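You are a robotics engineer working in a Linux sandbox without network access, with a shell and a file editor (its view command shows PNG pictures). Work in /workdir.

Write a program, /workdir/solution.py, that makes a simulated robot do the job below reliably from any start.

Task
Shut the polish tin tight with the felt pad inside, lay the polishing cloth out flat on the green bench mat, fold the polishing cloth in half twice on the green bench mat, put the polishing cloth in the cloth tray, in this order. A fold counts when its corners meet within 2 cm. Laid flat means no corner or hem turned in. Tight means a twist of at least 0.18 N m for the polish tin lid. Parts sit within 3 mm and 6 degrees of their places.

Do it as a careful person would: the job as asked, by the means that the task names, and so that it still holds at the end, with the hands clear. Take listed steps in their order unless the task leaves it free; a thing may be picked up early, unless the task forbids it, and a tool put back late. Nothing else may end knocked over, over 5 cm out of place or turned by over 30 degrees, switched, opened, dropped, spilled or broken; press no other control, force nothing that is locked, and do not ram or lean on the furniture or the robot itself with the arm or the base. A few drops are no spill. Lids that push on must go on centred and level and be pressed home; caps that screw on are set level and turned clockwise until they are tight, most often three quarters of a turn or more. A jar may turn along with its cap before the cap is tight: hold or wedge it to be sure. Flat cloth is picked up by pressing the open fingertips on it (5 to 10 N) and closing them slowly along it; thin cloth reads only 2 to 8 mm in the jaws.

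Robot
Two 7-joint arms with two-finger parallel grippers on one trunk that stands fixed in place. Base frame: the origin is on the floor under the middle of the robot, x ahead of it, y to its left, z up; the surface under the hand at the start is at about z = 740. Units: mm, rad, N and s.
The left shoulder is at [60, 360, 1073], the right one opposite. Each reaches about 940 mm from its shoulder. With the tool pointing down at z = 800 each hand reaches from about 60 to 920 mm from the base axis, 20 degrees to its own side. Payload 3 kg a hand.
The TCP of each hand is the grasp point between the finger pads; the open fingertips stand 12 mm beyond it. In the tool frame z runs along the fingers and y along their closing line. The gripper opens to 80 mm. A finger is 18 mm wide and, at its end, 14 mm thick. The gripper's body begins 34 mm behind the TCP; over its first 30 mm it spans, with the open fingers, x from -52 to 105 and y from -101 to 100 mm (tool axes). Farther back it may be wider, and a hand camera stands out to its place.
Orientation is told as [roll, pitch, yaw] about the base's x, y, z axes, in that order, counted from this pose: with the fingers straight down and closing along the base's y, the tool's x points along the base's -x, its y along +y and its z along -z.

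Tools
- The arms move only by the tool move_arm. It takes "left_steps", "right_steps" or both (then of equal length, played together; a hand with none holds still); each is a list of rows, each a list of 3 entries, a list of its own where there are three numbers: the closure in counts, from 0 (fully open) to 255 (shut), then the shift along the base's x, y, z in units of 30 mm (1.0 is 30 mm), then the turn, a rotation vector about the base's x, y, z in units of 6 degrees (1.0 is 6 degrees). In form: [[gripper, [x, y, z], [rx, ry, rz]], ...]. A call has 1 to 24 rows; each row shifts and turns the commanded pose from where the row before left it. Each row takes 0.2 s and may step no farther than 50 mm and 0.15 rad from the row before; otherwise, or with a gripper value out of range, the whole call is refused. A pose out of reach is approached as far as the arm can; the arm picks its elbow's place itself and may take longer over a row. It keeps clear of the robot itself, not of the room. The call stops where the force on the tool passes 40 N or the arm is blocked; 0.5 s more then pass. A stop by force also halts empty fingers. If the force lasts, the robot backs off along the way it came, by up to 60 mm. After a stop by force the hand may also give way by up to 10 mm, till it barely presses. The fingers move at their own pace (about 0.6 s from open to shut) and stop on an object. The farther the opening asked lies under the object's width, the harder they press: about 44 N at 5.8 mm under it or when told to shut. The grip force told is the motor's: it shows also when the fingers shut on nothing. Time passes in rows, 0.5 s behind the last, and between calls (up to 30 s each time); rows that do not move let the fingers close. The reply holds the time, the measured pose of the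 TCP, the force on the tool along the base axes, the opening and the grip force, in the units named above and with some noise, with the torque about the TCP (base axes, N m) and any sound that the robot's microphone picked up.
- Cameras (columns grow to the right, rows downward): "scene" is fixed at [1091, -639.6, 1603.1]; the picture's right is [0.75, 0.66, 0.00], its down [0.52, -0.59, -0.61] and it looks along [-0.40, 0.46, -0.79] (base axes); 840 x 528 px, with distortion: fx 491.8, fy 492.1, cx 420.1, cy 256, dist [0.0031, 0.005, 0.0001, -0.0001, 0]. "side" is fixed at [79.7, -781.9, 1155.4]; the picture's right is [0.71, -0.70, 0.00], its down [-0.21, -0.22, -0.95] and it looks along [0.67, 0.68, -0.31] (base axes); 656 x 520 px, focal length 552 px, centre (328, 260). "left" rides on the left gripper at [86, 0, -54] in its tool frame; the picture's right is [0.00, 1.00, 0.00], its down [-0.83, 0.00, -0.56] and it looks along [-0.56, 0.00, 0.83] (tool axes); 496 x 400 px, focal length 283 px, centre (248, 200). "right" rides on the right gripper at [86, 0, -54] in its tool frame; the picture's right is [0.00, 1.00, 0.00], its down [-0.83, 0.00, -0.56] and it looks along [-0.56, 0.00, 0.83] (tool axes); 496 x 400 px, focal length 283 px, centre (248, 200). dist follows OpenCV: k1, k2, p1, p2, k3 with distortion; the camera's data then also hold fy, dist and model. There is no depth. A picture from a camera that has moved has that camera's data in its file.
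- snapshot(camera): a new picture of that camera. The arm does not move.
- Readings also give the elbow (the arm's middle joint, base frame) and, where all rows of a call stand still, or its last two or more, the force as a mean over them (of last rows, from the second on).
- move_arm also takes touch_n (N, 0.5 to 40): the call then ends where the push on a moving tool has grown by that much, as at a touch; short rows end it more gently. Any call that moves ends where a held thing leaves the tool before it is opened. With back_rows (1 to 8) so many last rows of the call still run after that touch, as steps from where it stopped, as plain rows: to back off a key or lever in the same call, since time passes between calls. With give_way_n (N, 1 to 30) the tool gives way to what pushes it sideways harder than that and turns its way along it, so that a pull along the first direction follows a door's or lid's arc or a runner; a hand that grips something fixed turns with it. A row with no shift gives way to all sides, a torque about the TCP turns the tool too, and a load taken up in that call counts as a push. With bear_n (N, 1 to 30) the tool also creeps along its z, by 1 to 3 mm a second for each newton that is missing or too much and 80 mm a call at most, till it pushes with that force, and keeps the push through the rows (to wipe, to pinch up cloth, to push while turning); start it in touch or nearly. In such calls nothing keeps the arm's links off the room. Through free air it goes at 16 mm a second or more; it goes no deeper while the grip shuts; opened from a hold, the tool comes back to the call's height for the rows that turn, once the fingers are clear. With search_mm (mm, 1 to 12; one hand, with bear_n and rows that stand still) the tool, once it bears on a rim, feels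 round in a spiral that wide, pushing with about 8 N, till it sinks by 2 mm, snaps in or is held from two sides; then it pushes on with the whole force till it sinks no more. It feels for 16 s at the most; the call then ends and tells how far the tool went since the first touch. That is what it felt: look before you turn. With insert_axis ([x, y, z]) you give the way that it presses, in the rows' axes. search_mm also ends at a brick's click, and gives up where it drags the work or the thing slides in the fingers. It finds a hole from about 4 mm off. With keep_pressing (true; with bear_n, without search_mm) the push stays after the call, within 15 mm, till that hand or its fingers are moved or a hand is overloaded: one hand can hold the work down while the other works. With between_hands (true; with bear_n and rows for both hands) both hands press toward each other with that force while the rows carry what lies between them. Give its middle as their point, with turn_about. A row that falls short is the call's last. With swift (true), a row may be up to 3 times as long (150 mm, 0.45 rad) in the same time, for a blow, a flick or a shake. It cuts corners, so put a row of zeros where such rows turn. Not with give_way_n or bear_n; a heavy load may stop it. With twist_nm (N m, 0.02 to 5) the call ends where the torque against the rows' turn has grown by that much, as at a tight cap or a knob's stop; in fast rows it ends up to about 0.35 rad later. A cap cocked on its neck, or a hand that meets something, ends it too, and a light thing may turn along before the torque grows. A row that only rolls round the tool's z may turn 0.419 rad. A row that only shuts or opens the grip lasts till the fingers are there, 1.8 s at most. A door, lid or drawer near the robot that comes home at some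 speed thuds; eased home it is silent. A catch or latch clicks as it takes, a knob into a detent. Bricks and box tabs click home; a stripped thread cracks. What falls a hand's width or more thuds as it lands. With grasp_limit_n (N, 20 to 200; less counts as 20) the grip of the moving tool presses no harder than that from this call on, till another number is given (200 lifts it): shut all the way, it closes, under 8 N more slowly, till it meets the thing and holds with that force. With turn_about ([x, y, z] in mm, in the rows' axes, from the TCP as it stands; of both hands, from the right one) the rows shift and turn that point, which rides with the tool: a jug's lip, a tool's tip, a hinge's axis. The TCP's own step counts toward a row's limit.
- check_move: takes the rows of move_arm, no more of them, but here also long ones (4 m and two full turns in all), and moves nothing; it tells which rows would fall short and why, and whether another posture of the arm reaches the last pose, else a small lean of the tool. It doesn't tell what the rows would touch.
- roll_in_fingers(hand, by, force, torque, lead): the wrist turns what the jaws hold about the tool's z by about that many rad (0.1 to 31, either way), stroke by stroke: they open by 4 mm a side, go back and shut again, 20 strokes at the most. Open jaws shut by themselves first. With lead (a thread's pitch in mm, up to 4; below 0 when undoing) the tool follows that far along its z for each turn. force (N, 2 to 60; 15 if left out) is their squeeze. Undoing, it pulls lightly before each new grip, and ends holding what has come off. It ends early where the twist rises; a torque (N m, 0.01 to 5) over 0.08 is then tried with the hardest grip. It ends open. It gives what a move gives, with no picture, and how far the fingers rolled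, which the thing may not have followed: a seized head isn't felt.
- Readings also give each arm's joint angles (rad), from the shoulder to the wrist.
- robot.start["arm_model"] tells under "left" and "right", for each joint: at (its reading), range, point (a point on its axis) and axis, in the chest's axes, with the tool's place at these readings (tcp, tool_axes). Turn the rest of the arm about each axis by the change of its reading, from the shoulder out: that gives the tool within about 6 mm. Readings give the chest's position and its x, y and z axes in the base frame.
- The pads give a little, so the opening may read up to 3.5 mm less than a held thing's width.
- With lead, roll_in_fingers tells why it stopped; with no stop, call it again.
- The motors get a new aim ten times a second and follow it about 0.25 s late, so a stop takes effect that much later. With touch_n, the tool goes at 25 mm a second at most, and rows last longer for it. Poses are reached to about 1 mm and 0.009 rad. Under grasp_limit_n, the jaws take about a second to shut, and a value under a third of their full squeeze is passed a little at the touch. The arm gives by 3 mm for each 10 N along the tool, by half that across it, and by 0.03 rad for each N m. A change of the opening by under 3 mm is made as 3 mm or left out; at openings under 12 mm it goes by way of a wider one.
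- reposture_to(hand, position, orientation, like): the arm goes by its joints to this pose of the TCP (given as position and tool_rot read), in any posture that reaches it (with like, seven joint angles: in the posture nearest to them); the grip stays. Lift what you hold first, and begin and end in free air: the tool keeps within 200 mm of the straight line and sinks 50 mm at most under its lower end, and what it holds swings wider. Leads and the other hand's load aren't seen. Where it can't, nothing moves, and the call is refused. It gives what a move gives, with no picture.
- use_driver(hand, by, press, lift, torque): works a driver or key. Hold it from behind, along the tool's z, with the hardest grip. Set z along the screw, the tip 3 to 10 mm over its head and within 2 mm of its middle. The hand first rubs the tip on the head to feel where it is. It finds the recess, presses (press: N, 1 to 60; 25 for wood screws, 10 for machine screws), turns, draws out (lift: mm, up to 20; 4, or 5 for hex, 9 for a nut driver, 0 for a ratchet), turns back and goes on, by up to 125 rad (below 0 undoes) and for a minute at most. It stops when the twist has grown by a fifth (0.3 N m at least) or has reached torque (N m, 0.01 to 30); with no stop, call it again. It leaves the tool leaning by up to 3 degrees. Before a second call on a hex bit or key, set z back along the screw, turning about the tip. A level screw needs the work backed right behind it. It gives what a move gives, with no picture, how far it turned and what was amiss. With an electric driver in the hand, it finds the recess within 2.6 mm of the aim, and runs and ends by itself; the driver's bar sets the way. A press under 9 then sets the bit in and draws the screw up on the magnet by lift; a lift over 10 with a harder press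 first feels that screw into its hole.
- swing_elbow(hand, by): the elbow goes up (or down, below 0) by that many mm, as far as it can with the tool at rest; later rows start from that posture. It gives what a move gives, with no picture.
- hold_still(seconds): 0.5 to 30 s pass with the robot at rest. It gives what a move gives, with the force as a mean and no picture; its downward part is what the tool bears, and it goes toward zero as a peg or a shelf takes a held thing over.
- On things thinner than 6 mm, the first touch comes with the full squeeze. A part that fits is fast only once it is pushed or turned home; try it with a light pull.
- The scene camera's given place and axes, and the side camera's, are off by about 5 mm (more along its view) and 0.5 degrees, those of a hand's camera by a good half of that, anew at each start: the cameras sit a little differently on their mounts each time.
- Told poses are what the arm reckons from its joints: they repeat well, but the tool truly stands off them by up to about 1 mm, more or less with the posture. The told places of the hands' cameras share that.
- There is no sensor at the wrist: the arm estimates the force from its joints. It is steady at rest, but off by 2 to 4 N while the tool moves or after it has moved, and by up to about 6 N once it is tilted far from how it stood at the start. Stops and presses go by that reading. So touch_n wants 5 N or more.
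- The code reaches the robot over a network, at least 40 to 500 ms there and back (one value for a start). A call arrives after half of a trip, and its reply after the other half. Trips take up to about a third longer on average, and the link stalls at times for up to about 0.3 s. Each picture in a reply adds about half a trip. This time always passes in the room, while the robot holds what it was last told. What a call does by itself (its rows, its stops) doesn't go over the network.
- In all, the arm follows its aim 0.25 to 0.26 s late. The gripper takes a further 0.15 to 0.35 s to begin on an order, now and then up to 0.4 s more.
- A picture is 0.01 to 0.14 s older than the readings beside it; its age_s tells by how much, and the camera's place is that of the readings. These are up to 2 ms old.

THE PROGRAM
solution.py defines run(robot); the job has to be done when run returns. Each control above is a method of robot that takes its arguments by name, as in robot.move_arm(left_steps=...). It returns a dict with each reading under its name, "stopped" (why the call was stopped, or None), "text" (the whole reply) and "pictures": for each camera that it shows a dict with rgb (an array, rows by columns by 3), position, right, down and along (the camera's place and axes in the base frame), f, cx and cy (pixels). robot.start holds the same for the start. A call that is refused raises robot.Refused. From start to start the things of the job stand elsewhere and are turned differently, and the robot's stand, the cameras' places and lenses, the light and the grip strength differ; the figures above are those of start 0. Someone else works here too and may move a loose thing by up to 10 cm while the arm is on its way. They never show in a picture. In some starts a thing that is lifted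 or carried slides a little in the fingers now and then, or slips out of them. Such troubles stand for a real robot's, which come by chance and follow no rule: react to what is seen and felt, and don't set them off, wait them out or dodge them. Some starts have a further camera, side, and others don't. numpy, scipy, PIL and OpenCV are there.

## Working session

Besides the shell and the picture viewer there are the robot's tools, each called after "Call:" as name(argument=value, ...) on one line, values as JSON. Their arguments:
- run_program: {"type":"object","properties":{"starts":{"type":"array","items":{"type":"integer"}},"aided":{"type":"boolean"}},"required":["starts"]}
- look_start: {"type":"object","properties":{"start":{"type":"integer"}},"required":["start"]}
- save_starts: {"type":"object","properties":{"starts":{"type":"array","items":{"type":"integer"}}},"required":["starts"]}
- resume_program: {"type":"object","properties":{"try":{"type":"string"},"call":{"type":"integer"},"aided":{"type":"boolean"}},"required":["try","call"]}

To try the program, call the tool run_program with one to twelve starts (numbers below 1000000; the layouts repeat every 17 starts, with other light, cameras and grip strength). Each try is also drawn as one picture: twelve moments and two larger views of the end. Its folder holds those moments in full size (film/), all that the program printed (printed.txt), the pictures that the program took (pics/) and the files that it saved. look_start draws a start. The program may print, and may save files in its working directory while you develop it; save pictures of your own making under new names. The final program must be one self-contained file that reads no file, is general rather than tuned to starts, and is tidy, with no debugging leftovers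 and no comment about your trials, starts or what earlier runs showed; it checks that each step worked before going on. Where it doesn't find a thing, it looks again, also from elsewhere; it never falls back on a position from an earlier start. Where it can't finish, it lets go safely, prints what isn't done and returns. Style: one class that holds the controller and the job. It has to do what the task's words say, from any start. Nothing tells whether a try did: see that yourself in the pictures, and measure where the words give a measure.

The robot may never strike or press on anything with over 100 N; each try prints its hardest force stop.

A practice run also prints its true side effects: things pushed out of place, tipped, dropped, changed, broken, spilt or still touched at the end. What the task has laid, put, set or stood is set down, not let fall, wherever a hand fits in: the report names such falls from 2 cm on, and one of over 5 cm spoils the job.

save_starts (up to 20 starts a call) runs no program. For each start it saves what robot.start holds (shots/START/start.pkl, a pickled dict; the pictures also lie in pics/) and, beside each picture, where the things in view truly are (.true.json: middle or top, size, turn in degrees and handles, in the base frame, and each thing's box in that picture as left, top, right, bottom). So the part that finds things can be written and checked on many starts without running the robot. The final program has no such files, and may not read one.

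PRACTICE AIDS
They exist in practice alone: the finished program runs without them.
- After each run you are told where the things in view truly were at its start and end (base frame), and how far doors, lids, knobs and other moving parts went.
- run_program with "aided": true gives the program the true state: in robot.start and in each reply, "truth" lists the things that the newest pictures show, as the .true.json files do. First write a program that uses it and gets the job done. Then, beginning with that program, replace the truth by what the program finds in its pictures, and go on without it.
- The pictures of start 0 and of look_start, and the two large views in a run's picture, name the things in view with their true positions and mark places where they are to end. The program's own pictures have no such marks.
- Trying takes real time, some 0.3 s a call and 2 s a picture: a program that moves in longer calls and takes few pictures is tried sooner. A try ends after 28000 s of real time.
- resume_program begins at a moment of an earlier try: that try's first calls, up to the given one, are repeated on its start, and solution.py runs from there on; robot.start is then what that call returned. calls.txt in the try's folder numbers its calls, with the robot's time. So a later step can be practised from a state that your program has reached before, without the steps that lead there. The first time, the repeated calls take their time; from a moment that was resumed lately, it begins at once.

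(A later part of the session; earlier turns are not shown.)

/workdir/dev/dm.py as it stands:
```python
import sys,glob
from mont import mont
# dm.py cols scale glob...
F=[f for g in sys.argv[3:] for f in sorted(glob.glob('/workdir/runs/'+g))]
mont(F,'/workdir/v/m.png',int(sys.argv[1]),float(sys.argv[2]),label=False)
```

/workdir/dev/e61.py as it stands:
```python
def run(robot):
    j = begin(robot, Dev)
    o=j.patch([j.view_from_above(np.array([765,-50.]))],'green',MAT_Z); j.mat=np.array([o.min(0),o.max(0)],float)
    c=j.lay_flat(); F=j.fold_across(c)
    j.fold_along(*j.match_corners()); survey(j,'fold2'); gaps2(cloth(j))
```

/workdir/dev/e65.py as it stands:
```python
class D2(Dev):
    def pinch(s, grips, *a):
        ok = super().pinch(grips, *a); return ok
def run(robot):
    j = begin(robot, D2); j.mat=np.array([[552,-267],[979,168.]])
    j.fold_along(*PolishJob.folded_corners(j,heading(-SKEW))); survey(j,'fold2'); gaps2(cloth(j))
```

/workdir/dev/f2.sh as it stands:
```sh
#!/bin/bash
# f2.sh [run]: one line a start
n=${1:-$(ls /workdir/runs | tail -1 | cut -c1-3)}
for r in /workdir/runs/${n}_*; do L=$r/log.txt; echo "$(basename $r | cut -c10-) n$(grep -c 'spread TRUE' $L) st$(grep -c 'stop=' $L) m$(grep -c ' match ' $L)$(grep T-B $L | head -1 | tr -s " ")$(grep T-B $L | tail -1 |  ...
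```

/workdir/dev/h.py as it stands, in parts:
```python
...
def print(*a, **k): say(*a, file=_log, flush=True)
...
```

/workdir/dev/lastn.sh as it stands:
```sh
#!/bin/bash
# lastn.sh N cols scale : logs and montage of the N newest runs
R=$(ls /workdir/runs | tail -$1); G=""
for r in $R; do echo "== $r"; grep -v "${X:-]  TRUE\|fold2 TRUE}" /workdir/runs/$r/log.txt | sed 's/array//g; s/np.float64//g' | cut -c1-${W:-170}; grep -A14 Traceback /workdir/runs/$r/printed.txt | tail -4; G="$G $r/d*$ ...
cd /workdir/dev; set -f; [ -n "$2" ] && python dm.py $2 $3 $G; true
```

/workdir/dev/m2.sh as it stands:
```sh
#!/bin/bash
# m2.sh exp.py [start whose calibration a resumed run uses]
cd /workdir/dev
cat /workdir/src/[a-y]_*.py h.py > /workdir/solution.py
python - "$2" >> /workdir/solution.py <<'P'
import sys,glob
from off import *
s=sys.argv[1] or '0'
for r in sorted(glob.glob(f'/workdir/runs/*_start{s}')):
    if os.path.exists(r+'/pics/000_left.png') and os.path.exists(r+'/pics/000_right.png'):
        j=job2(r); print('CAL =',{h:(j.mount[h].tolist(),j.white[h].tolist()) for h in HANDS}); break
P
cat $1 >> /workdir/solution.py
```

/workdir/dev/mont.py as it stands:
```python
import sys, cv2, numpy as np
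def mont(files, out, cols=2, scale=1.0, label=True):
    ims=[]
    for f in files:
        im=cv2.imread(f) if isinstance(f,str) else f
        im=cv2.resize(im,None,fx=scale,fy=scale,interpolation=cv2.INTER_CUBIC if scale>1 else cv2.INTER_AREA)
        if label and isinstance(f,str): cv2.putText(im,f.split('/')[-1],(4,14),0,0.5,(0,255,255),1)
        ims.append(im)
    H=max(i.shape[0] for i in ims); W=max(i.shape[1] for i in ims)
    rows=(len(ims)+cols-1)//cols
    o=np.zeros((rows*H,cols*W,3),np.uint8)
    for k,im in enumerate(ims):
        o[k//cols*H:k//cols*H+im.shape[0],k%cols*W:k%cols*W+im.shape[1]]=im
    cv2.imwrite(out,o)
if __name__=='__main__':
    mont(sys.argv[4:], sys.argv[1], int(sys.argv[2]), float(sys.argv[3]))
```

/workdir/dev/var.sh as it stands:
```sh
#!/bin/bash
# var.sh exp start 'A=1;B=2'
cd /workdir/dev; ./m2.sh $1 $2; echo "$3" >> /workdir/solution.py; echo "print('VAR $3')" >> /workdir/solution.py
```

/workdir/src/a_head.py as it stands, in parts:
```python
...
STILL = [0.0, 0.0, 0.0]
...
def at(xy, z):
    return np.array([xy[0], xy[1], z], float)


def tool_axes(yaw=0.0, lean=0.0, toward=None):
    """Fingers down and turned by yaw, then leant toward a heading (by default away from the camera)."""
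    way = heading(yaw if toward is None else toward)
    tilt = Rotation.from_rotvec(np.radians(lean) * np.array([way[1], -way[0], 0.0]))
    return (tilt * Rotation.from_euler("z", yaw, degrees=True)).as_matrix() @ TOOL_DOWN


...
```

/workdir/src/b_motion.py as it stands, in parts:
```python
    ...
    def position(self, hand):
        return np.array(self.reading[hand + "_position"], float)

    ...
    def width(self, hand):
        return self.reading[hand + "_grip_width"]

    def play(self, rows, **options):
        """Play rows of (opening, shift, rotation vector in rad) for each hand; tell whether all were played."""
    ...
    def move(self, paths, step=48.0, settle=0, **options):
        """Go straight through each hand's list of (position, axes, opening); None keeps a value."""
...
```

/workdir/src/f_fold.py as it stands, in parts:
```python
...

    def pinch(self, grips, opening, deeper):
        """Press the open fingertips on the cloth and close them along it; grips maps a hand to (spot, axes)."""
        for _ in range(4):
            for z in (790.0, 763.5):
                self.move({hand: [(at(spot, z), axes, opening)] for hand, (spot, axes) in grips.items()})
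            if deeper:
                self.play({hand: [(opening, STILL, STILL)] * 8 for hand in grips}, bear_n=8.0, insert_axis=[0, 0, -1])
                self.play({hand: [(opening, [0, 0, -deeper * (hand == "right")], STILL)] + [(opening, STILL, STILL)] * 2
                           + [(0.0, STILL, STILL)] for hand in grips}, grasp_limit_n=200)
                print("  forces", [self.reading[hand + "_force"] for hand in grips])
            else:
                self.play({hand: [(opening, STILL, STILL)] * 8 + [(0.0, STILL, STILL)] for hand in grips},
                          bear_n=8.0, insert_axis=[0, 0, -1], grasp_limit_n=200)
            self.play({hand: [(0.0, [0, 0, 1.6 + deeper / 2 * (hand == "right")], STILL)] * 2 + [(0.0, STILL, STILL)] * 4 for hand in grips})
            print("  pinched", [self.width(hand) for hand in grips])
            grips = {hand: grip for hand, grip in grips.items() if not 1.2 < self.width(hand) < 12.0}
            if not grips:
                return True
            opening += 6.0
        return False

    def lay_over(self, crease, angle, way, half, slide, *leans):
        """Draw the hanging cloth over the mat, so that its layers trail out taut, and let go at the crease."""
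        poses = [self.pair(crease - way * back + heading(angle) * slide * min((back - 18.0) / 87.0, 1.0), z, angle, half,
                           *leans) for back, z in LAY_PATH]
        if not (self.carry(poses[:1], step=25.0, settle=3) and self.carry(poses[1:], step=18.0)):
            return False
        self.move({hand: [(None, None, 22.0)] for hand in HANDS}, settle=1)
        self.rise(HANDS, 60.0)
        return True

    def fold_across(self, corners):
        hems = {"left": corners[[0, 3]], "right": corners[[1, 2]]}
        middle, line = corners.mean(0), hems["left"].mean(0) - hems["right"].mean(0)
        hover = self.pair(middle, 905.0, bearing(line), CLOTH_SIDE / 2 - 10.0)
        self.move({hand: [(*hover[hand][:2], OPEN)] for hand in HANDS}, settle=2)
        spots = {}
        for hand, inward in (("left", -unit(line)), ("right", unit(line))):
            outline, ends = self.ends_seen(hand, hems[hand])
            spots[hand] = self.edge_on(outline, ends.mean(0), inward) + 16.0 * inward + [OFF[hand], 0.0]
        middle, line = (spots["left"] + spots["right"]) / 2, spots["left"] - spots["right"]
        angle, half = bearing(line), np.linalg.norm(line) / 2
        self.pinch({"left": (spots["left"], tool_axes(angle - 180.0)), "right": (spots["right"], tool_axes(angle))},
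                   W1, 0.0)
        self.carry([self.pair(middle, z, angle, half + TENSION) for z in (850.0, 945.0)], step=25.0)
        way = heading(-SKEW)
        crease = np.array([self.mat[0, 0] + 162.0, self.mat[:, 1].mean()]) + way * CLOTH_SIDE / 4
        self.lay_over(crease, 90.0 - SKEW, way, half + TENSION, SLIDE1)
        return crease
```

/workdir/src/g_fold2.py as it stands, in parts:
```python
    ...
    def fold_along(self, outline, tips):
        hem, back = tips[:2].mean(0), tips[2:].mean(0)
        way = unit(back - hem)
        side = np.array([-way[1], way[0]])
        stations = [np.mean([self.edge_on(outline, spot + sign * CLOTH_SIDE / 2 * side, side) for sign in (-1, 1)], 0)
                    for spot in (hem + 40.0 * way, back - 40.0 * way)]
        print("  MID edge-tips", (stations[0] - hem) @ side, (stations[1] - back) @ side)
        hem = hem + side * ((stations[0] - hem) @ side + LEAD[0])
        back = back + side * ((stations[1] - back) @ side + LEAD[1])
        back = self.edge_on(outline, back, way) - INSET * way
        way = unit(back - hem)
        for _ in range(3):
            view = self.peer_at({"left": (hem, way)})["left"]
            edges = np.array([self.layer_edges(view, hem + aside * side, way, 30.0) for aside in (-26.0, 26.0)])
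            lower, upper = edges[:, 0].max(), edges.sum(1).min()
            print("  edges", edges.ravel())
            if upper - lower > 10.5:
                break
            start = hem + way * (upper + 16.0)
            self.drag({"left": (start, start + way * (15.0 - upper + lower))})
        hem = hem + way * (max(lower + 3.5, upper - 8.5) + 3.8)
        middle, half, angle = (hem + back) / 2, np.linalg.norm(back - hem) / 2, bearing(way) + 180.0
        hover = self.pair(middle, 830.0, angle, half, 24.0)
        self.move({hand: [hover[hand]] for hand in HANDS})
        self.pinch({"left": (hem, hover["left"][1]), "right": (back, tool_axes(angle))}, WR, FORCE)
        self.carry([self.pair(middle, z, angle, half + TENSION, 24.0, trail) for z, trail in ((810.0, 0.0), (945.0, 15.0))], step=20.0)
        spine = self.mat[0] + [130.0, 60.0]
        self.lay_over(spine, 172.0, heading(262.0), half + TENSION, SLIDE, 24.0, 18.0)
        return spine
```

Call:
run_program(starts=[37,38,39,40,41,42], aided=true)

```text
start 37: the program ran to its end; ended at 164 s after 82 calls; force stops 0; side effects: none; picture: runs/092_start37/film.png
truly, at the start (base frame, mm): polish tin middle [674.0, 214.0, 760.0], turned -89.0 degrees; felt pad middle [747.0, 285.0, 746.0], turned -83.0 degrees; polish tin lid middle [827.0, 219.0, 746.0], turned -91.0 degrees; polishing cloth middle [765.0, -29.0, 759.0], its own corners [[660.0, 30.0, 745.0], [696.0, -147.0, 745.0], [853.0, -96.0, 745.0], [822.0, 88.0, 745.0]], 33% lying open; green bench mat top [765.0, -50.0, 744.0], turned -90.0 degrees; cloth tray top [765.0, -415.0, 744.0], turned -90.0 degrees; cloth tray middle [765.0, -415.0, 755.0], turned -90.0 degrees
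truly, at the end (base frame, mm): polish tin middle [674.0, 214.0, 760.0], turned -89.0 degrees; felt pad middle [747.0, 285.0, 746.0], turned -83.0 degrees; polish tin lid middle [827.0, 219.0, 746.0], turned -91.0 degrees; polishing cloth middle [692.0, -118.0, 749.0], its own corners [[632.0, -25.0, 750.0], [605.0, -38.0, 746.0], [614.0, -35.0, 746.0], [632.0, -27.0, 748.0]], 26% lying open; green bench mat top [765.0, -50.0, 744.0], turned -90.0 degrees; cloth tray top [765.0, -415.0, 744.0], turned -90.0 degrees

start 38: the program ran to its end; ended at 274 s after 127 calls; force stops 0; side effects: none; picture: runs/092_start38/film.png
truly, at the start (base frame, mm): polish tin middle [658.0, 248.0, 760.0], turned -102.0 degrees; felt pad middle [732.0, 352.0, 746.0], turned -63.0 degrees; polish tin lid middle [756.0, 230.0, 746.0], turned -118.0 degrees; polishing cloth middle [765.0, -29.0, 759.0], its own corners [[660.0, 30.0, 745.0], [696.0, -147.0, 745.0], [853.0, -96.0, 745.0], [822.0, 88.0, 745.0]], 33% lying open; green bench mat top [765.0, -50.0, 744.0], turned -90.0 degrees; cloth tray top [765.0, -415.0, 744.0], turned -90.0 degrees; cloth tray middle [765.0, -415.0, 755.0], turned -90.0 degrees
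truly, at the end (base frame, mm): polish tin middle [658.0, 248.0, 760.0], turned -102.0 degrees; felt pad middle [732.0, 352.0, 746.0], turned -63.0 degrees; polish tin lid middle [756.0, 230.0, 746.0], turned -118.0 degrees; polishing cloth middle [694.0, -121.0, 749.0], its own corners [[621.0, -29.0, 750.0], [618.0, -39.0, 745.0], [626.0, -35.0, 747.0], [625.0, -29.0, 748.0]], 26% lying open; green bench mat top [765.0, -50.0, 744.0], turned -90.0 degrees; cloth tray top [765.0, -415.0, 744.0], turned -90.0 degrees

start 39: the program ran to its end; ended at 213 s after 107 calls; force stops 0; side effects: none; picture: runs/092_start39/film.png
truly, at the start (base frame, mm): polish tin middle [634.0, 258.0, 760.0], turned -80.0 degrees; felt pad middle [857.0, 350.0, 746.0], turned -60.0 degrees; polish tin lid middle [848.0, 232.0, 746.0], turned -92.0 degrees; polishing cloth middle [765.0, -29.0, 759.0], its own corners [[660.0, 30.0, 745.0], [696.0, -147.0, 745.0], [853.0, -96.0, 745.0], [822.0, 88.0, 745.0]], 33% lying open; green bench mat top [765.0, -50.0, 744.0], turned -90.0 degrees; cloth tray top [765.0, -415.0, 744.0], turned -90.0 degrees; cloth tray middle [765.0, -415.0, 755.0], turned -90.0 degrees
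truly, at the end (base frame, mm): polish tin middle [634.0, 258.0, 760.0], turned -80.0 degrees; felt pad middle [857.0, 350.0, 746.0], turned -60.0 degrees; polish tin lid middle [848.0, 232.0, 746.0], turned -92.0 degrees; polishing cloth middle [697.0, -117.0, 751.0], its own corners [[635.0, -18.0, 750.0], [628.0, -32.0, 745.0], [619.0, -34.0, 747.0], [624.0, -27.0, 747.0]], 26% lying open; green bench mat top [765.0, -50.0, 744.0], turned -90.0 degrees; cloth tray top [765.0, -415.0, 744.0], turned -90.0 degrees

start 40: the program ran to its end; ended at 215 s after 112 calls; force stops 1, the hardest at 40 N; side effects: none; picture: runs/092_start40/film.png
truly, at the start (base frame, mm): polish tin middle [665.0, 236.0, 760.0], turned -109.0 degrees; felt pad middle [769.0, 316.0, 746.0], turned -82.0 degrees; polish tin lid middle [804.0, 225.0, 746.0], turned -89.0 degrees; polishing cloth middle [765.0, -29.0, 759.0], its own corners [[660.0, 30.0, 745.0], [696.0, -147.0, 745.0], [853.0, -96.0, 745.0], [822.0, 88.0, 745.0]], 33% lying open; green bench mat top [765.0, -50.0, 744.0], turned -90.0 degrees; cloth tray top [765.0, -415.0, 744.0], turned -90.0 degrees
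truly, at the end (base frame, mm): polish tin middle [665.0, 236.0, 760.0], turned -109.0 degrees; felt pad middle [769.0, 316.0, 746.0], turned -82.0 degrees; polish tin lid middle [804.0, 225.0, 746.0], turned -89.0 degrees; polishing cloth middle [639.0, -89.0, 760.0], its own corners [[552.0, -37.0, 749.0], [545.0, -64.0, 745.0], [541.0, -50.0, 747.0], [562.0, -43.0, 748.0]], 20% lying open; green bench mat top [765.0, -50.0, 744.0], turned -90.0 degrees; cloth tray top [765.0, -415.0, 744.0], turned -90.0 degrees

start 41: the program ran to its end; ended at 302 s after 137 calls; force stops 0; side effects: none; picture: runs/092_start41/film.png
truly, at the start (base frame, mm): polish tin middle [677.0, 254.0, 760.0], turned -60.0 degrees; felt pad middle [742.0, 377.0, 746.0], turned -62.0 degrees; polish tin lid middle [825.0, 229.0, 746.0], turned -93.0 degrees; polishing cloth middle [765.0, -29.0, 759.0], its own corners [[660.0, 30.0, 745.0], [696.0, -147.0, 745.0], [853.0, -96.0, 745.0], [822.0, 88.0, 745.0]], 33% lying open; green bench mat top [765.0, -50.0, 744.0], turned -90.0 degrees; cloth tray top [765.0, -415.0, 744.0], turned -90.0 degrees
truly, at the end (base frame, mm): polish tin middle [677.0, 254.0, 760.0], turned -60.0 degrees; felt pad middle [742.0, 377.0, 746.0], turned -62.0 degrees; polish tin lid middle [825.0, 229.0, 746.0], turned -93.0 degrees; polishing cloth middle [694.0, -121.0, 749.0], its own corners [[619.0, -30.0, 750.0], [611.0, -48.0, 746.0], [623.0, -38.0, 746.0], [624.0, -29.0, 748.0]], 26% lying open; green bench mat top [765.0, -50.0, 744.0], turned -90.0 degrees; cloth tray top [765.0, -415.0, 744.0], turned -90.0 degrees

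start 42: the program ran to its end; ended at 190 s after 87 calls; force stops 0; side effects: none; picture: runs/092_start42/film.png
truly, at the start (base frame, mm): polish tin middle [643.0, 227.0, 760.0], turned -96.0 degrees; felt pad middle [763.0, 354.0, 746.0], turned -60.0 degrees; polish tin lid middle [762.0, 238.0, 746.0], turned -73.0 degrees; polishing cloth middle [765.0, -29.0, 759.0], its own corners [[660.0, 30.0, 745.0], [696.0, -147.0, 745.0], [853.0, -96.0, 745.0], [822.0, 88.0, 745.0]], 33% lying open; green bench mat top [765.0, -50.0, 744.0], turned -90.0 degrees; cloth tray top [765.0, -415.0, 744.0], turned -90.0 degrees; cloth tray middle [765.0, -415.0, 755.0], turned -90.0 degrees
truly, at the end (base frame, mm): polish tin middle [643.0, 227.0, 760.0], turned -96.0 degrees; felt pad middle [763.0, 354.0, 746.0], turned -60.0 degrees; polish tin lid middle [762.0, 238.0, 746.0], turned -73.0 degrees; polishing cloth middle [695.0, -118.0, 749.0], its own corners [[620.0, -24.0, 749.0], [618.0, -37.0, 745.0], [622.0, -32.0, 746.0], [631.0, -26.0, 748.0]], 25% lying open; green bench mat top [765.0, -50.0, 744.0], turned -90.0 degrees; cloth tray top [765.0, -415.0, 744.0], turned -90.0 degrees
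```

```bash
cd /workdir/dev; ./f2.sh; grep -h 'forces' ../runs/092*/log.txt | tr -d '\n'; python dm.py 6 0.46 "092_*/d*fold2.png"
```

```text
37 n7 st0 m2 T-B [-2.8 8.6] [-4.7 7.9] T-B [-2.5 -1.9] [-3.8 -1.2] MID-1.0,-4.8 p2 w 2.7 2.7 3.0 7.0 A(10,8) B(-15,-9) C(-6,-5) D(11,6) max 30.2|
38 n16 st1 m2 T-B [-4.7 4.8] [-5.6 7.6] T-B [-3.8 -4.4] [-4.1 -3.4] MID-0.1,-4.1 p2 w 3.1 2.5 4.1 2.3 A(-2,4) B(-4,-7) C(4,-1) D(2,4) max 12.6|
39 n12 st0 m2 T-B [-5. 8.9] [-6. 5.4] T-B [-6.7 -2.2] [-4.8 -4.7] MID0.4,-3.0 p2 w 3.1 2.6 3.1 9.6 A(7,11) B(2,-4) C(-7,-7) D(-3,0) max 22.8|
40 n13 st2 m2 T-B [-4.7 7.9] [-6.6 7.3] T-B [-4.8 -1.5] [-4.4 -2.5] MID-0.8,-4.7 p2 w 2.6 3.5 2.4 4.6 A(0,12) B(-3,-16) C(-9,-3) D(11,7) max 28.2|
41 n18 st0 m2 T-B [-5. 8.9] [-10.7 7. ] T-B [-4.4 -2.5] [-8.3 -3.7] MID-0.9,-4.1 p2 w 2.5 4.5 3.8 2.4 A(-1,6) B(-7,-13) C(4,-1) D(4,8) max 23.1|
42 n8 st0 m2 T-B [-5. 8.9] [-5.9 8.6] T-B [-5.1 -0.6] [-3.8 -1.2] MID-1.3,-4.9 p2 w 2.6 2.6 6.9 9.2 A(-4,5) B(-4,-8) C(-0,-2) D(8,5) max 17.3|
  forces [[0.1, -1.2, 5.7], [1.8, 1.2, 10.0]]  forces [[1.9, -4.3, 8.5], [-3.6, -4.4, 11.9]]  forces [[1.4, 0.2, 6.4], [-5.2, -5.3, 14.8]]  forces [[2.6, -0.1, 4.9], [0.7, -1.3, 10.0]]  forces [[0.9, -0.4, 2.5], [0.5, -1.5, 10.2]]  forces [[-1.1, -2.1, 8.2], [-0.9, 0.0, 9.9]]
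```

View /workdir/v/m.png

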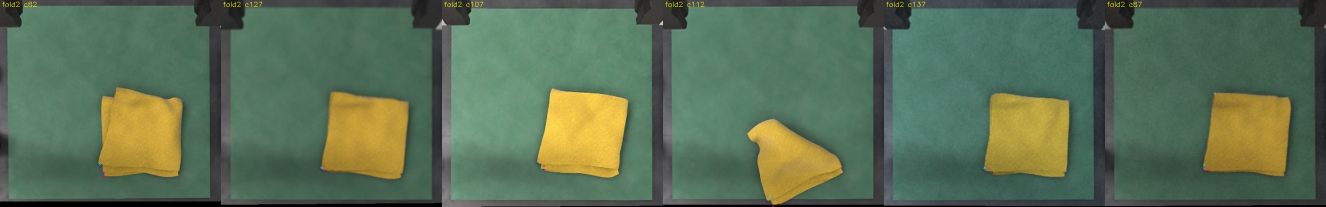

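```bash
cd /workdir; grep -h 'stop=' runs/092_start40/log.txt | cut -c1-200; grep -H 'folded TRUE' runs/092_start3[79]/log.txt runs/092_start41/log.txt | cut -c9-45; python - <<'E'
p='src/f_fold.py'; s=open(p).read()
s=s.replace("""* 8 for hand in grips}, bear_n=8.0, insert_axis=[0, 0, -1])""","""* 8 for hand in grips}, bear_n=BEAR, insert_axis=[0, 0, -1])
                print("  forces", [self.reading[hand + "_force"] for hand in grips], [self.position(hand)[2] for hand in grips])""")
s=s.replace("""                          bear_n=8.0, insert_axis""","""                          bear_n=8.0 if opening == W1 else BEAR, insert_axis""")
s=s.replace('[0, 0, 1.6 + deeper','[0, 0, 0.2 * (8 if opening == W1 else BEAR) + deeper')
open(p,'w').write(s)
E
cd dev; ./var.sh e65.py 37 'INSET=12.0;LEAD=(6,6);WR=48.;FORCE=0;BEAR=15.;W1=58.;SLIDE=22.'
```

```text
  [13] stop=stopped in row 24 (left hand): the force on the tool passed  ('l', [589.7, 128.3, 756.4], [1.1, -0.4, 0.4], 0.0) stops so far: 1, the hardest at 40 N
  [105] stop=stopped in row 4 (right hand): the held thing left the tool; ('l', [644.7, -12.7, 813.9], [0.2, 1.0, -0.2], 2.2) ('r', [789.2, -67.7, 812.7], [1.2, -1.3, -0.6], 0.0) stops so far: 1, the 
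_start37/log.txt:  [55 t=111.8] folde
_start37/log.txt:  [63 t=124.3] folde
_start39/log.txt:  [80 t=161.3] folde
_start39/log.txt:  [88 t=172.4] folde
_start41/log.txt:  [110 t=245.7] fold
_start41/log.txt:  [118 t=259.7] fold
```

Call:
resume_program(try="092_start37", call=66, aided=true)

```text
start 37: the program ran to its end; ended at 169 s after 17 calls; force stops 1, the hardest at 40 N; side effects: none; picture: runs/093_start37/film.png
truly, at the start (base frame, mm): polish tin middle [674.0, 214.0, 760.0], turned -89.0 degrees; felt pad middle [747.0, 285.0, 746.0], turned -83.0 degrees; polish tin lid middle [827.0, 219.0, 746.0], turned -91.0 degrees; polishing cloth middle [765.0, -29.0, 759.0], its own corners [[660.0, 30.0, 745.0], [696.0, -147.0, 745.0], [853.0, -96.0, 745.0], [822.0, 88.0, 745.0]], 33% lying open; green bench mat top [765.0, -50.0, 744.0], turned -90.0 degrees; cloth tray top [765.0, -415.0, 744.0], turned -90.0 degrees; cloth tray middle [765.0, -415.0, 755.0], turned -90.0 degrees
truly, at the end (base frame, mm): polish tin middle [674.0, 214.0, 760.0], turned -89.0 degrees; felt pad middle [747.0, 285.0, 746.0], turned -83.0 degrees; polish tin lid middle [827.0, 219.0, 746.0], turned -91.0 degrees; polishing cloth middle [692.0, -116.0, 749.0], its own corners [[651.0, -20.0, 748.0], [608.0, -35.0, 746.0], [614.0, -31.0, 746.0], [629.0, -26.0, 749.0]], 27% lying open; green bench mat top [765.0, -50.0, 744.0], turned -90.0 degrees; cloth tray top [765.0, -415.0, 744.0], turned -90.0 degrees
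```

```bash
cd /workdir/dev; ./var.sh e65.py 37 'INSET=12.0;LEAD=(6,6);WR=48.;FORCE=4;BEAR=12.;W1=58.;SLIDE=22.'
```

```text
(no output)
```

Call:
resume_program(try="092_start37", call=66, aided=true)

```text
start 37: the program ran to its end; ended at 169 s after 18 calls; force stops 0; side effects: none; picture: runs/094_start37/film.png
truly, at the start (base frame, mm): polish tin middle [674.0, 214.0, 760.0], turned -89.0 degrees; felt pad middle [747.0, 285.0, 746.0], turned -83.0 degrees; polish tin lid middle [827.0, 219.0, 746.0], turned -91.0 degrees; polishing cloth middle [765.0, -29.0, 759.0], its own corners [[660.0, 30.0, 745.0], [696.0, -147.0, 745.0], [853.0, -96.0, 745.0], [822.0, 88.0, 745.0]], 33% lying open; green bench mat top [765.0, -50.0, 744.0], turned -90.0 degrees; cloth tray top [765.0, -415.0, 744.0], turned -90.0 degrees; cloth tray middle [765.0, -415.0, 755.0], turned -90.0 degrees
truly, at the end (base frame, mm): polish tin middle [674.0, 214.0, 760.0], turned -89.0 degrees; felt pad middle [747.0, 285.0, 746.0], turned -83.0 degrees; polish tin lid middle [827.0, 219.0, 746.0], turned -91.0 degrees; polishing cloth middle [691.0, -116.0, 749.0], its own corners [[634.0, -25.0, 749.0], [605.0, -33.0, 746.0], [614.0, -29.0, 746.0], [630.0, -26.0, 749.0]], 27% lying open; green bench mat top [765.0, -50.0, 744.0], turned -90.0 degrees; cloth tray top [765.0, -415.0, 744.0], turned -90.0 degrees
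```

```bash
cd /workdir/dev; ./var.sh e65.py 37 'INSET=12.0;LEAD=(9,6);WR=56.;FORCE=4;BEAR=12.;W1=58.;SLIDE=22.'
```

```text
(no output)
```

Call:
resume_program(try="092_start37", call=66, aided=true)

```text
start 37: the program ran to its end; ended at 169 s after 18 calls; force stops 0; side effects: none; picture: runs/095_start37/film.png
truly, at the start (base frame, mm): polish tin middle [674.0, 214.0, 760.0], turned -89.0 degrees; felt pad middle [747.0, 285.0, 746.0], turned -83.0 degrees; polish tin lid middle [827.0, 219.0, 746.0], turned -91.0 degrees; polishing cloth middle [765.0, -29.0, 759.0], its own corners [[660.0, 30.0, 745.0], [696.0, -147.0, 745.0], [853.0, -96.0, 745.0], [822.0, 88.0, 745.0]], 33% lying open; green bench mat top [765.0, -50.0, 744.0], turned -90.0 degrees; cloth tray top [765.0, -415.0, 744.0], turned -90.0 degrees; cloth tray middle [765.0, -415.0, 755.0], turned -90.0 degrees
truly, at the end (base frame, mm): polish tin middle [674.0, 214.0, 760.0], turned -89.0 degrees; felt pad middle [747.0, 285.0, 746.0], turned -83.0 degrees; polish tin lid middle [827.0, 219.0, 746.0], turned -91.0 degrees; polishing cloth middle [696.0, -124.0, 753.0], its own corners [[648.0, -31.0, 750.0], [623.0, -43.0, 745.0], [628.0, -29.0, 745.0], [641.0, -29.0, 746.0]], 25% lying open; green bench mat top [765.0, -50.0, 744.0], turned -90.0 degrees; cloth tray top [765.0, -415.0, 744.0], turned -90.0 degrees
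```

```bash
cd /workdir/dev; X='TRUE\|MID\|edges\|pinch ' ./lastn.sh 3 6 0.46
```

```text
== 093_start37
VAR INSET=12.0;LEAD=(6,6);WR=48.;FORCE=0;BEAR=15.;W1=58.;SLIDE=22.
  [8] stop=stopped in row 9 (left hand): the force on the tool passed i ('l', [646.9, -11.8, 760.7], [0.0, -0.7, 0.6], 2.7) ('r', [791.0, -63.9, 763.2], [-2.1, -1.7, 7.1]
  pinched [2.7, 1.9]
  [11] HANG A(31,26,z31) B(-6,-7,z32) C(-7,-3,z34) D(11,18,z34)
     FOLD2 A(24,11,z4) B(-16,-9,z2) C(-11,-5,z2) D(3,2,z5) max 45.6
== 094_start37
VAR INSET=12.0;LEAD=(6,6);WR=48.;FORCE=4;BEAR=12.;W1=58.;SLIDE=22.
  forces [[-16.7, 8.1, 26.6], [-5.1, -0.3, 10.8]] [(760.1), (759.1)]
  forces [[0.2, 0.9, 8.4], [-3.1, 1.2, 17.3]]
  pinched [2.7, 5.7]
  [12] HANG A(21,11,z29) B(-11,-12,z29) C(-6,-11,z28) D(12,-7,z29)
     FOLD2 A(13,5,z5) B(-15,-7,z2) C(-7,-2,z2) D(9,4,z5) max 30.2
== 095_start37
VAR INSET=12.0;LEAD=(9,6);WR=56.;FORCE=4;BEAR=12.;W1=58.;SLIDE=22.
  forces [[0.4, -1.2, 5.5], [-6.3, -0.9, 13.0]] [(760.2), (759.1)]
  forces [[-0.3, -1.9, 3.0], [-3.1, -2.8, 17.1]]
  pinched [3.2, 10.0]
  [12] HANG A(26,2,z36) B(5,-19,z36) C(1,-12,z29) D(16,0,z29)
     FOLD2 A(13,4,z6) B(-10,-12,z1) C(-7,3,z1) D(5,5,z2) max 28.2
```

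View /workdir/v/m.png

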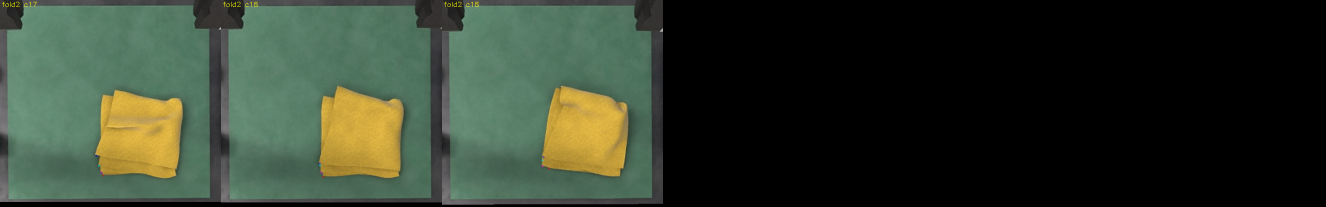

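```bash
cd /workdir; python - <<'E'
p='src/f_fold.py'; s=open(p).read()
a=s.index("    def pinch"); b=s.index("    def lay_over")
s=s[:a]+'''    def press_down(self, forces, unloaded):
        """Lower the hands step by step till each bears its force, counted from the reading in free air."""
        for _ in range(8):
            lack = {hand: force + unloaded[hand + "_force"][2] - self.reading[hand + "_force"][2]
                    for hand, force in forces.items()}
            print("  lack", np.array(list(lack.values())), np.array([self.position(hand)[2] for hand in forces]))
            if all(abs(force) < 2.0 for force in lack.values()):
                return
            self.play({hand: [(self.opening[hand], [0, 0, -np.clip(0.33 * force, -3.0, 3.0)], STILL)]
                       + [(self.opening[hand], STILL, STILL)] * 3 for hand, force in lack.items()})

    def pinch(self, grips, opening):
        """Press the open fingertips on the cloth and close them along it; grips maps a hand to (spot, axes, force)."""
        for _ in range(4):
            self.move({hand: [(at(spot, 790.0), axes, opening)] for hand, (spot, axes, _) in grips.items()}, settle=3)
            unloaded = self.reading
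            self.move({hand: [(at(spot, 761.0), axes, opening)] for hand, (spot, axes, _) in grips.items()},
                      step=10.0, settle=3)
            self.press_down({hand: force for hand, (_, _, force) in grips.items()}, unloaded)
            self.play({hand: [(0.0, STILL, STILL)] for hand in grips}, grasp_limit_n=200)
            self.play({hand: [(0.0, [0, 0, 0.2 * force], STILL)] * 2 + [(0.0, STILL, STILL)] * 4
                       for hand, (_, _, force) in grips.items()})
            print("  pinched", [self.width(hand) for hand in grips])
            grips = {hand: grip for hand, grip in grips.items() if not 1.2 < self.width(hand) < 12.0}
            if not grips:
                return True
            opening += 6.0
        return False

'''+s[b:]
s=s.replace('''tool_axes(angle - 180.0)), "right": (spots["right"], tool_axes(angle))},
                   W1, 0.0)''','''tool_axes(angle - 180.0), 8.0),
                    "right": (spots["right"], tool_axes(angle), 8.0)}, W1)''')
open(p,'w').write(s)
p='src/g_fold2.py'; s=open(p).read()
s=s.replace('''hover["left"][1]), "right": (back, tool_axes(angle))}, WR, FORCE)''','''hover["left"][1], 9.0), "right": (back, tool_axes(angle), FORCE)}, WR)''')
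open(p,'w').write(s)
E
cd dev; ./var.sh e65.py 37 'INSET=12.0;LEAD=(4,1.5);WR=48.;FORCE=14.;W1=58.;SLIDE=22.'
```

```text
(no output)
```

Call:
resume_program(try="092_start37", call=66, aided=true)

```text
start 37: the program ran to its end; ended at 171 s after 21 calls; force stops 0; side effects: none; picture: runs/096_start37/film.png
truly, at the start (base frame, mm): polish tin middle [674.0, 214.0, 760.0], turned -89.0 degrees; felt pad middle [747.0, 285.0, 746.0], turned -83.0 degrees; polish tin lid middle [827.0, 219.0, 746.0], turned -91.0 degrees; polishing cloth middle [765.0, -29.0, 759.0], its own corners [[660.0, 30.0, 745.0], [696.0, -147.0, 745.0], [853.0, -96.0, 745.0], [822.0, 88.0, 745.0]], 33% lying open; green bench mat top [765.0, -50.0, 744.0], turned -90.0 degrees; cloth tray top [765.0, -415.0, 744.0], turned -90.0 degrees; cloth tray middle [765.0, -415.0, 755.0], turned -90.0 degrees
truly, at the end (base frame, mm): polish tin middle [674.0, 214.0, 760.0], turned -89.0 degrees; felt pad middle [747.0, 285.0, 746.0], turned -83.0 degrees; polish tin lid middle [827.0, 219.0, 746.0], turned -91.0 degrees; polishing cloth middle [690.0, -118.0, 749.0], its own corners [[616.0, -24.0, 748.0], [617.0, -36.0, 746.0], [629.0, -34.0, 746.0], [618.0, -25.0, 747.0]], 26% lying open; green bench mat top [765.0, -50.0, 744.0], turned -90.0 degrees; cloth tray top [765.0, -415.0, 744.0], turned -90.0 degrees
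```

```bash
cd /workdir/dev; ./var.sh e65.py 37 'INSET=12.0;LEAD=(4,-2);WR=48.;FORCE=14.;W1=58.;SLIDE=22.'
```

```text
(no output)
```

Call:
resume_program(try="092_start37", call=66, aided=true)

```text
start 37: the program ran to its end; ended at 177 s after 22 calls; force stops 0; side effects: none; picture: runs/097_start37/film.png
truly, at the start (base frame, mm): polish tin middle [674.0, 214.0, 760.0], turned -89.0 degrees; felt pad middle [747.0, 285.0, 746.0], turned -83.0 degrees; polish tin lid middle [827.0, 219.0, 746.0], turned -91.0 degrees; polishing cloth middle [765.0, -29.0, 759.0], its own corners [[660.0, 30.0, 745.0], [696.0, -147.0, 745.0], [853.0, -96.0, 745.0], [822.0, 88.0, 745.0]], 33% lying open; green bench mat top [765.0, -50.0, 744.0], turned -90.0 degrees; cloth tray top [765.0, -415.0, 744.0], turned -90.0 degrees; cloth tray middle [765.0, -415.0, 755.0], turned -90.0 degrees
truly, at the end (base frame, mm): polish tin middle [674.0, 214.0, 760.0], turned -89.0 degrees; felt pad middle [747.0, 285.0, 746.0], turned -83.0 degrees; polish tin lid middle [827.0, 219.0, 746.0], turned -91.0 degrees; polishing cloth middle [690.0, -118.0, 749.0], its own corners [[615.0, -26.0, 748.0], [616.0, -39.0, 746.0], [628.0, -34.0, 746.0], [616.0, -25.0, 747.0]], 26% lying open; green bench mat top [765.0, -50.0, 744.0], turned -90.0 degrees; cloth tray top [765.0, -415.0, 744.0], turned -90.0 degrees
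```

```bash
cd /workdir/dev; X='TRUE\|MID\|edges\|pinch ' ./lastn.sh 2 6 0.46
```

```text
== 096_start37
VAR INSET=12.0;LEAD=(4,1.5);WR=48.;FORCE=14.;W1=58.;SLIDE=22.
  lack [ 6.2 13.8] [760.8 760.8]
  lack [ 3.7 11.2] [760.5 759.5]
  lack [1.8 6.7] [760.4 759.3]
  lack [1.8 2.7] [760.4 759.2]
  lack [0.2 0.7] [760.3 759.2]
  pinched [4.3, 1.9]
  [15] HANG A(4,14,z34) B(10,-1,z36) C(14,-1,z35) D(7,8,z32)
     FOLD2 A(-5,5,z4) B(-2,-7,z2) C(10,-3,z2) D(-3,4,z3) max 16.5
== 097_start37
VAR INSET=12.0;LEAD=(4,-2);WR=48.;FORCE=14.;W1=58.;SLIDE=22.
  lack [ 7.5 14.3] [761.5 760.3]
  lack [ 4.7 11.3] [760.4 759.4]
  lack [2.7 6.7] [760.4 759.2]
  lack [-0.3  3.7] [760.3 759.2]
  lack [-0.2  2.1] [760.3 759.2]
  lack [0.1 0.4] [760.3 759.1]
  pinched [4.9, 2.2]
  [16] HANG A(-3,4,z34) B(6,-19,z37) C(12,-15,z34) D(-3,-4,z31)
     FOLD2 A(-4,4,z4) B(-2,-8,z2) C(10,-2,z2) D(-4,6,z3) max 15.4
```

```bash
cd /workdir; sed -i 's/-np.clip(0.33 \* force, -3.0, 3.0)/-np.clip(0.5 * force, -3.0, 5.0)/; s/\[0, 0, 0.2 \* force\]/[0, 0, 0.25 * force]/' src/f_fold.py; cd dev; ./var.sh e61.py 0 'INSET=12.0;LEAD=(4,0);WR=48.;FORCE=14.;OFF=dict(left=1.5,right=0.);W1=58.;SLIDE=26.;SLIDE1=35.'
```

```text
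(no output)
```

Call:
run_program(starts=[43,44,45,46,47,48], aided=true)

```text
start 43: the program ran to its end; ended at 259 s after 137 calls; force stops 0; side effects: none; picture: runs/098_start43/film.png
truly, at the start (base frame, mm): polish tin middle [662.0, 237.0, 760.0], turned -115.0 degrees; felt pad middle [740.0, 241.0, 746.0], turned -95.0 degrees; polish tin lid middle [840.0, 257.0, 746.0], turned -87.0 degrees; polishing cloth middle [765.0, -29.0, 759.0], its own corners [[660.0, 30.0, 745.0], [696.0, -147.0, 745.0], [853.0, -97.0, 745.0], [822.0, 87.0, 745.0]], 33% lying open; green bench mat top [765.0, -50.0, 744.0], turned -90.0 degrees; cloth tray top [765.0, -415.0, 744.0], turned -90.0 degrees
truly, at the end (base frame, mm): polish tin middle [590.0, 211.0, 760.0], turned -114.0 degrees; felt pad middle [740.0, 241.0, 746.0], turned -95.0 degrees; polish tin lid middle [840.0, 257.0, 746.0], turned -87.0 degrees; polishing cloth middle [688.0, -124.0, 750.0], its own corners [[604.0, -33.0, 745.0], [620.0, -41.0, 745.0], [631.0, -40.0, 746.0], [616.0, -29.0, 745.0]], 26% lying open; green bench mat top [765.0, -50.0, 744.0], turned -90.0 degrees; cloth tray top [765.0, -415.0, 744.0], turned -90.0 degrees

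start 44: the program ran to its end; ended at 318 s after 180 calls; force stops 0; side effects: none; picture: runs/098_start44/film.png
truly, at the start (base frame, mm): polish tin middle [641.0, 261.0, 760.0], turned -126.0 degrees; felt pad middle [688.0, 371.0, 746.0], turned -117.0 degrees; polish tin lid middle [797.0, 219.0, 746.0], turned -83.0 degrees; polishing cloth middle [765.0, -29.0, 759.0], its own corners [[660.0, 30.0, 745.0], [696.0, -147.0, 745.0], [853.0, -96.0, 745.0], [822.0, 88.0, 745.0]], 33% lying open; green bench mat top [765.0, -50.0, 744.0], turned -90.0 degrees; cloth tray top [765.0, -415.0, 744.0], turned -90.0 degrees
truly, at the end (base frame, mm): polish tin middle [641.0, 261.0, 760.0], turned -126.0 degrees; felt pad middle [688.0, 371.0, 746.0], turned -117.0 degrees; polish tin lid middle [797.0, 219.0, 746.0], turned -83.0 degrees; polishing cloth middle [694.0, -120.0, 749.0], its own corners [[615.0, -26.0, 749.0], [613.0, -42.0, 746.0], [625.0, -36.0, 746.0], [627.0, -29.0, 748.0]], 25% lying open; green bench mat top [765.0, -50.0, 744.0], turned -90.0 degrees; cloth tray top [765.0, -415.0, 744.0], turned -90.0 degrees

start 45: the program ran to its end; ended at 197 s after 108 calls; force stops 0; side effects: none; picture: runs/098_start45/film.png
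truly, at the start (base frame, mm): polish tin middle [745.0, 230.0, 760.0], turned -119.0 degrees; felt pad middle [833.0, 360.0, 746.0], turned -63.0 degrees; polish tin lid middle [849.0, 232.0, 746.0], turned -77.0 degrees; polishing cloth middle [765.0, -29.0, 759.0], its own corners [[660.0, 30.0, 745.0], [696.0, -147.0, 745.0], [853.0, -96.0, 745.0], [822.0, 88.0, 745.0]], 33% lying open; green bench mat top [765.0, -50.0, 744.0], turned -90.0 degrees; cloth tray top [765.0, -415.0, 744.0], turned -90.0 degrees; cloth tray middle [765.0, -415.0, 755.0], turned -90.0 degrees
truly, at the end (base frame, mm): polish tin middle [762.0, 279.0, 760.0], turned -116.0 degrees; felt pad middle [833.0, 360.0, 746.0], turned -63.0 degrees; polish tin lid middle [849.0, 232.0, 746.0], turned -77.0 degrees; polishing cloth middle [694.0, -124.0, 750.0], its own corners [[621.0, -32.0, 750.0], [613.0, -50.0, 746.0], [627.0, -42.0, 746.0], [623.0, -31.0, 747.0]], 25% lying open; green bench mat top [765.0, -50.0, 744.0], turned -90.0 degrees; cloth tray top [765.0, -415.0, 744.0], turned -90.0 degrees

start 46: the program ran to its end; ended at 186 s after 91 calls; force stops 0; side effects: none; picture: runs/098_start46/film.png
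truly, at the start (base frame, mm): polish tin middle [654.0, 242.0, 760.0], turned -108.0 degrees; felt pad middle [735.0, 303.0, 746.0], turned -108.0 degrees; polish tin lid middle [850.0, 252.0, 746.0], turned -105.0 degrees; polishing cloth middle [765.0, -29.0, 759.0], its own corners [[660.0, 30.0, 745.0], [696.0, -147.0, 745.0], [853.0, -96.0, 745.0], [822.0, 88.0, 745.0]], 33% lying open; green bench mat top [765.0, -50.0, 744.0], turned -90.0 degrees; cloth tray top [765.0, -415.0, 744.0], turned -90.0 degrees
truly, at the end (base frame, mm): polish tin middle [654.0, 242.0, 760.0], turned -108.0 degrees; felt pad middle [735.0, 303.0, 746.0], turned -108.0 degrees; polish tin lid middle [850.0, 252.0, 746.0], turned -105.0 degrees; polishing cloth middle [695.0, -123.0, 749.0], its own corners [[618.0, -31.0, 750.0], [624.0, -37.0, 745.0], [631.0, -38.0, 747.0], [628.0, -29.0, 748.0]], 26% lying open; green bench mat top [765.0, -50.0, 744.0], turned -90.0 degrees; cloth tray top [765.0, -415.0, 744.0], turned -90.0 degrees

start 47: the program ran to its end; ended at 193 s after 101 calls; force stops 2, the hardest at 40 N; side effects: none; picture: runs/098_start47/film.png
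truly, at the start (base frame, mm): polish tin middle [729.0, 239.0, 760.0], turned -95.0 degrees; felt pad middle [846.0, 340.0, 746.0], turned -59.0 degrees; polish tin lid middle [824.0, 233.0, 746.0], turned -81.0 degrees; polishing cloth middle [765.0, -29.0, 759.0], its own corners [[660.0, 30.0, 745.0], [696.0, -147.0, 745.0], [853.0, -96.0, 745.0], [822.0, 88.0, 745.0]], 33% lying open; green bench mat top [765.0, -50.0, 744.0], turned -90.0 degrees; cloth tray top [765.0, -415.0, 744.0], turned -90.0 degrees; cloth tray middle [765.0, -415.0, 755.0], turned -90.0 degrees
truly, at the end (base frame, mm): polish tin middle [782.0, 322.0, 760.0], turned -95.0 degrees; felt pad middle [846.0, 340.0, 746.0], turned -59.0 degrees; polish tin lid middle [824.0, 233.0, 746.0], turned -81.0 degrees; polishing cloth middle [693.0, -120.0, 749.0], its own corners [[617.0, -28.0, 750.0], [616.0, -42.0, 745.0], [621.0, -33.0, 747.0], [624.0, -28.0, 747.0]], 26% lying open; green bench mat top [765.0, -50.0, 744.0], turned -90.0 degrees; cloth tray top [765.0, -415.0, 744.0], turned -90.0 degrees

start 48: the program ran to its end; ended at 237 s after 106 calls; force stops 1, the hardest at 40 N; side effects: none; picture: runs/098_start48/film.png
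truly, at the start (base frame, mm): polish tin middle [645.0, 237.0, 760.0], turned -65.0 degrees; felt pad middle [679.0, 352.0, 746.0], turned -54.0 degrees; polish tin lid middle [832.0, 255.0, 746.0], turned -79.0 degrees; polishing cloth middle [765.0, -29.0, 759.0], its own corners [[660.0, 30.0, 745.0], [696.0, -147.0, 745.0], [853.0, -97.0, 745.0], [822.0, 87.0, 745.0]], 33% lying open; green bench mat top [765.0, -50.0, 744.0], turned -90.0 degrees; cloth tray top [765.0, -415.0, 744.0], turned -90.0 degrees; cloth tray middle [765.0, -415.0, 755.0], turned -90.0 degrees
truly, at the end (base frame, mm): polish tin middle [645.0, 237.0, 760.0], turned -65.0 degrees; felt pad middle [679.0, 352.0, 746.0], turned -54.0 degrees; polish tin lid middle [832.0, 255.0, 746.0], turned -79.0 degrees; polishing cloth middle [693.0, -123.0, 749.0], its own corners [[617.0, -31.0, 749.0], [608.0, -51.0, 745.0], [616.0, -39.0, 747.0], [627.0, -32.0, 747.0]], 27% lying open; green bench mat top [765.0, -50.0, 744.0], turned -90.0 degrees; cloth tray top [765.0, -415.0, 744.0], turned -90.0 degrees
```

```bash
cd /workdir/dev; ./f2.sh; python dm.py 6 0.46 "098_*/d*fold2.png"
```

```text
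43 n13 st0 m4 T-B [0.4 8.5] [-6.3 9.5] T-B [-7.3 -3.4] [-1.6 -1.6] MID0.2,-0.4 p2 w 2.9 2.7 3.4 6.7 A(-14,1) B(3,-5) C(14,-2) D(-3,6) max 27.9|
44 n19 st0 m5 T-B [16.9 12.8] [-7.2 12.4] T-B [-12.9 4.2] [-4.4 3.8] MID-1.0,1.2 p2 w 3.6 2.7 4.8 2.1 A(-6,6) B(-6,-10) C(5,-2) D(6,5) max 19.2|
45 n8 st0 m4 T-B [15.3 14.4] [-6.2 15.9] T-B [-9.5 -3.1] [-3.8 -1.2] MID-0.9,-2.6 p2 w 2.7 2.7 3.0 2.2 A(-1,7) B(-6,-12) C(6,-2) D(1,8) max 21.5|
46 n8 st0 m2 T-B [-5.9 8.6] [-9.1 8.6] T-B [-6.7 -2.2] [-7.3 -3.4] MID-1.1,-3.7 p2 w 2.5 2.6 3.8 9.2 A(-8,2) B(-1,-3) C(6,-3) D(2,5) max 15.1|
47 n9 st2 m2 T-B [-2.8 8.6] [-4.4 7. ] T-B [-2.5 -1.9] [-2.5 -1.9] MID-0.2,-4.4 p2 w 2.9 2.9 3.8 3.8 A(-3,4) B(-2,-10) C(2,-0) D(4,5) max 16.2|
48 n10 st1 m2 T-B [-4. 9.2] [-4.4 7. ] T-B [-6.3 -3.1] [-1.9 -3.8] MID-0.7,-3.2 p2 w 2.7 2.7 3.8 2.3 A(-1,7) B(-7,-14) C(-1,-1) D(9,8) max 26.9|
```

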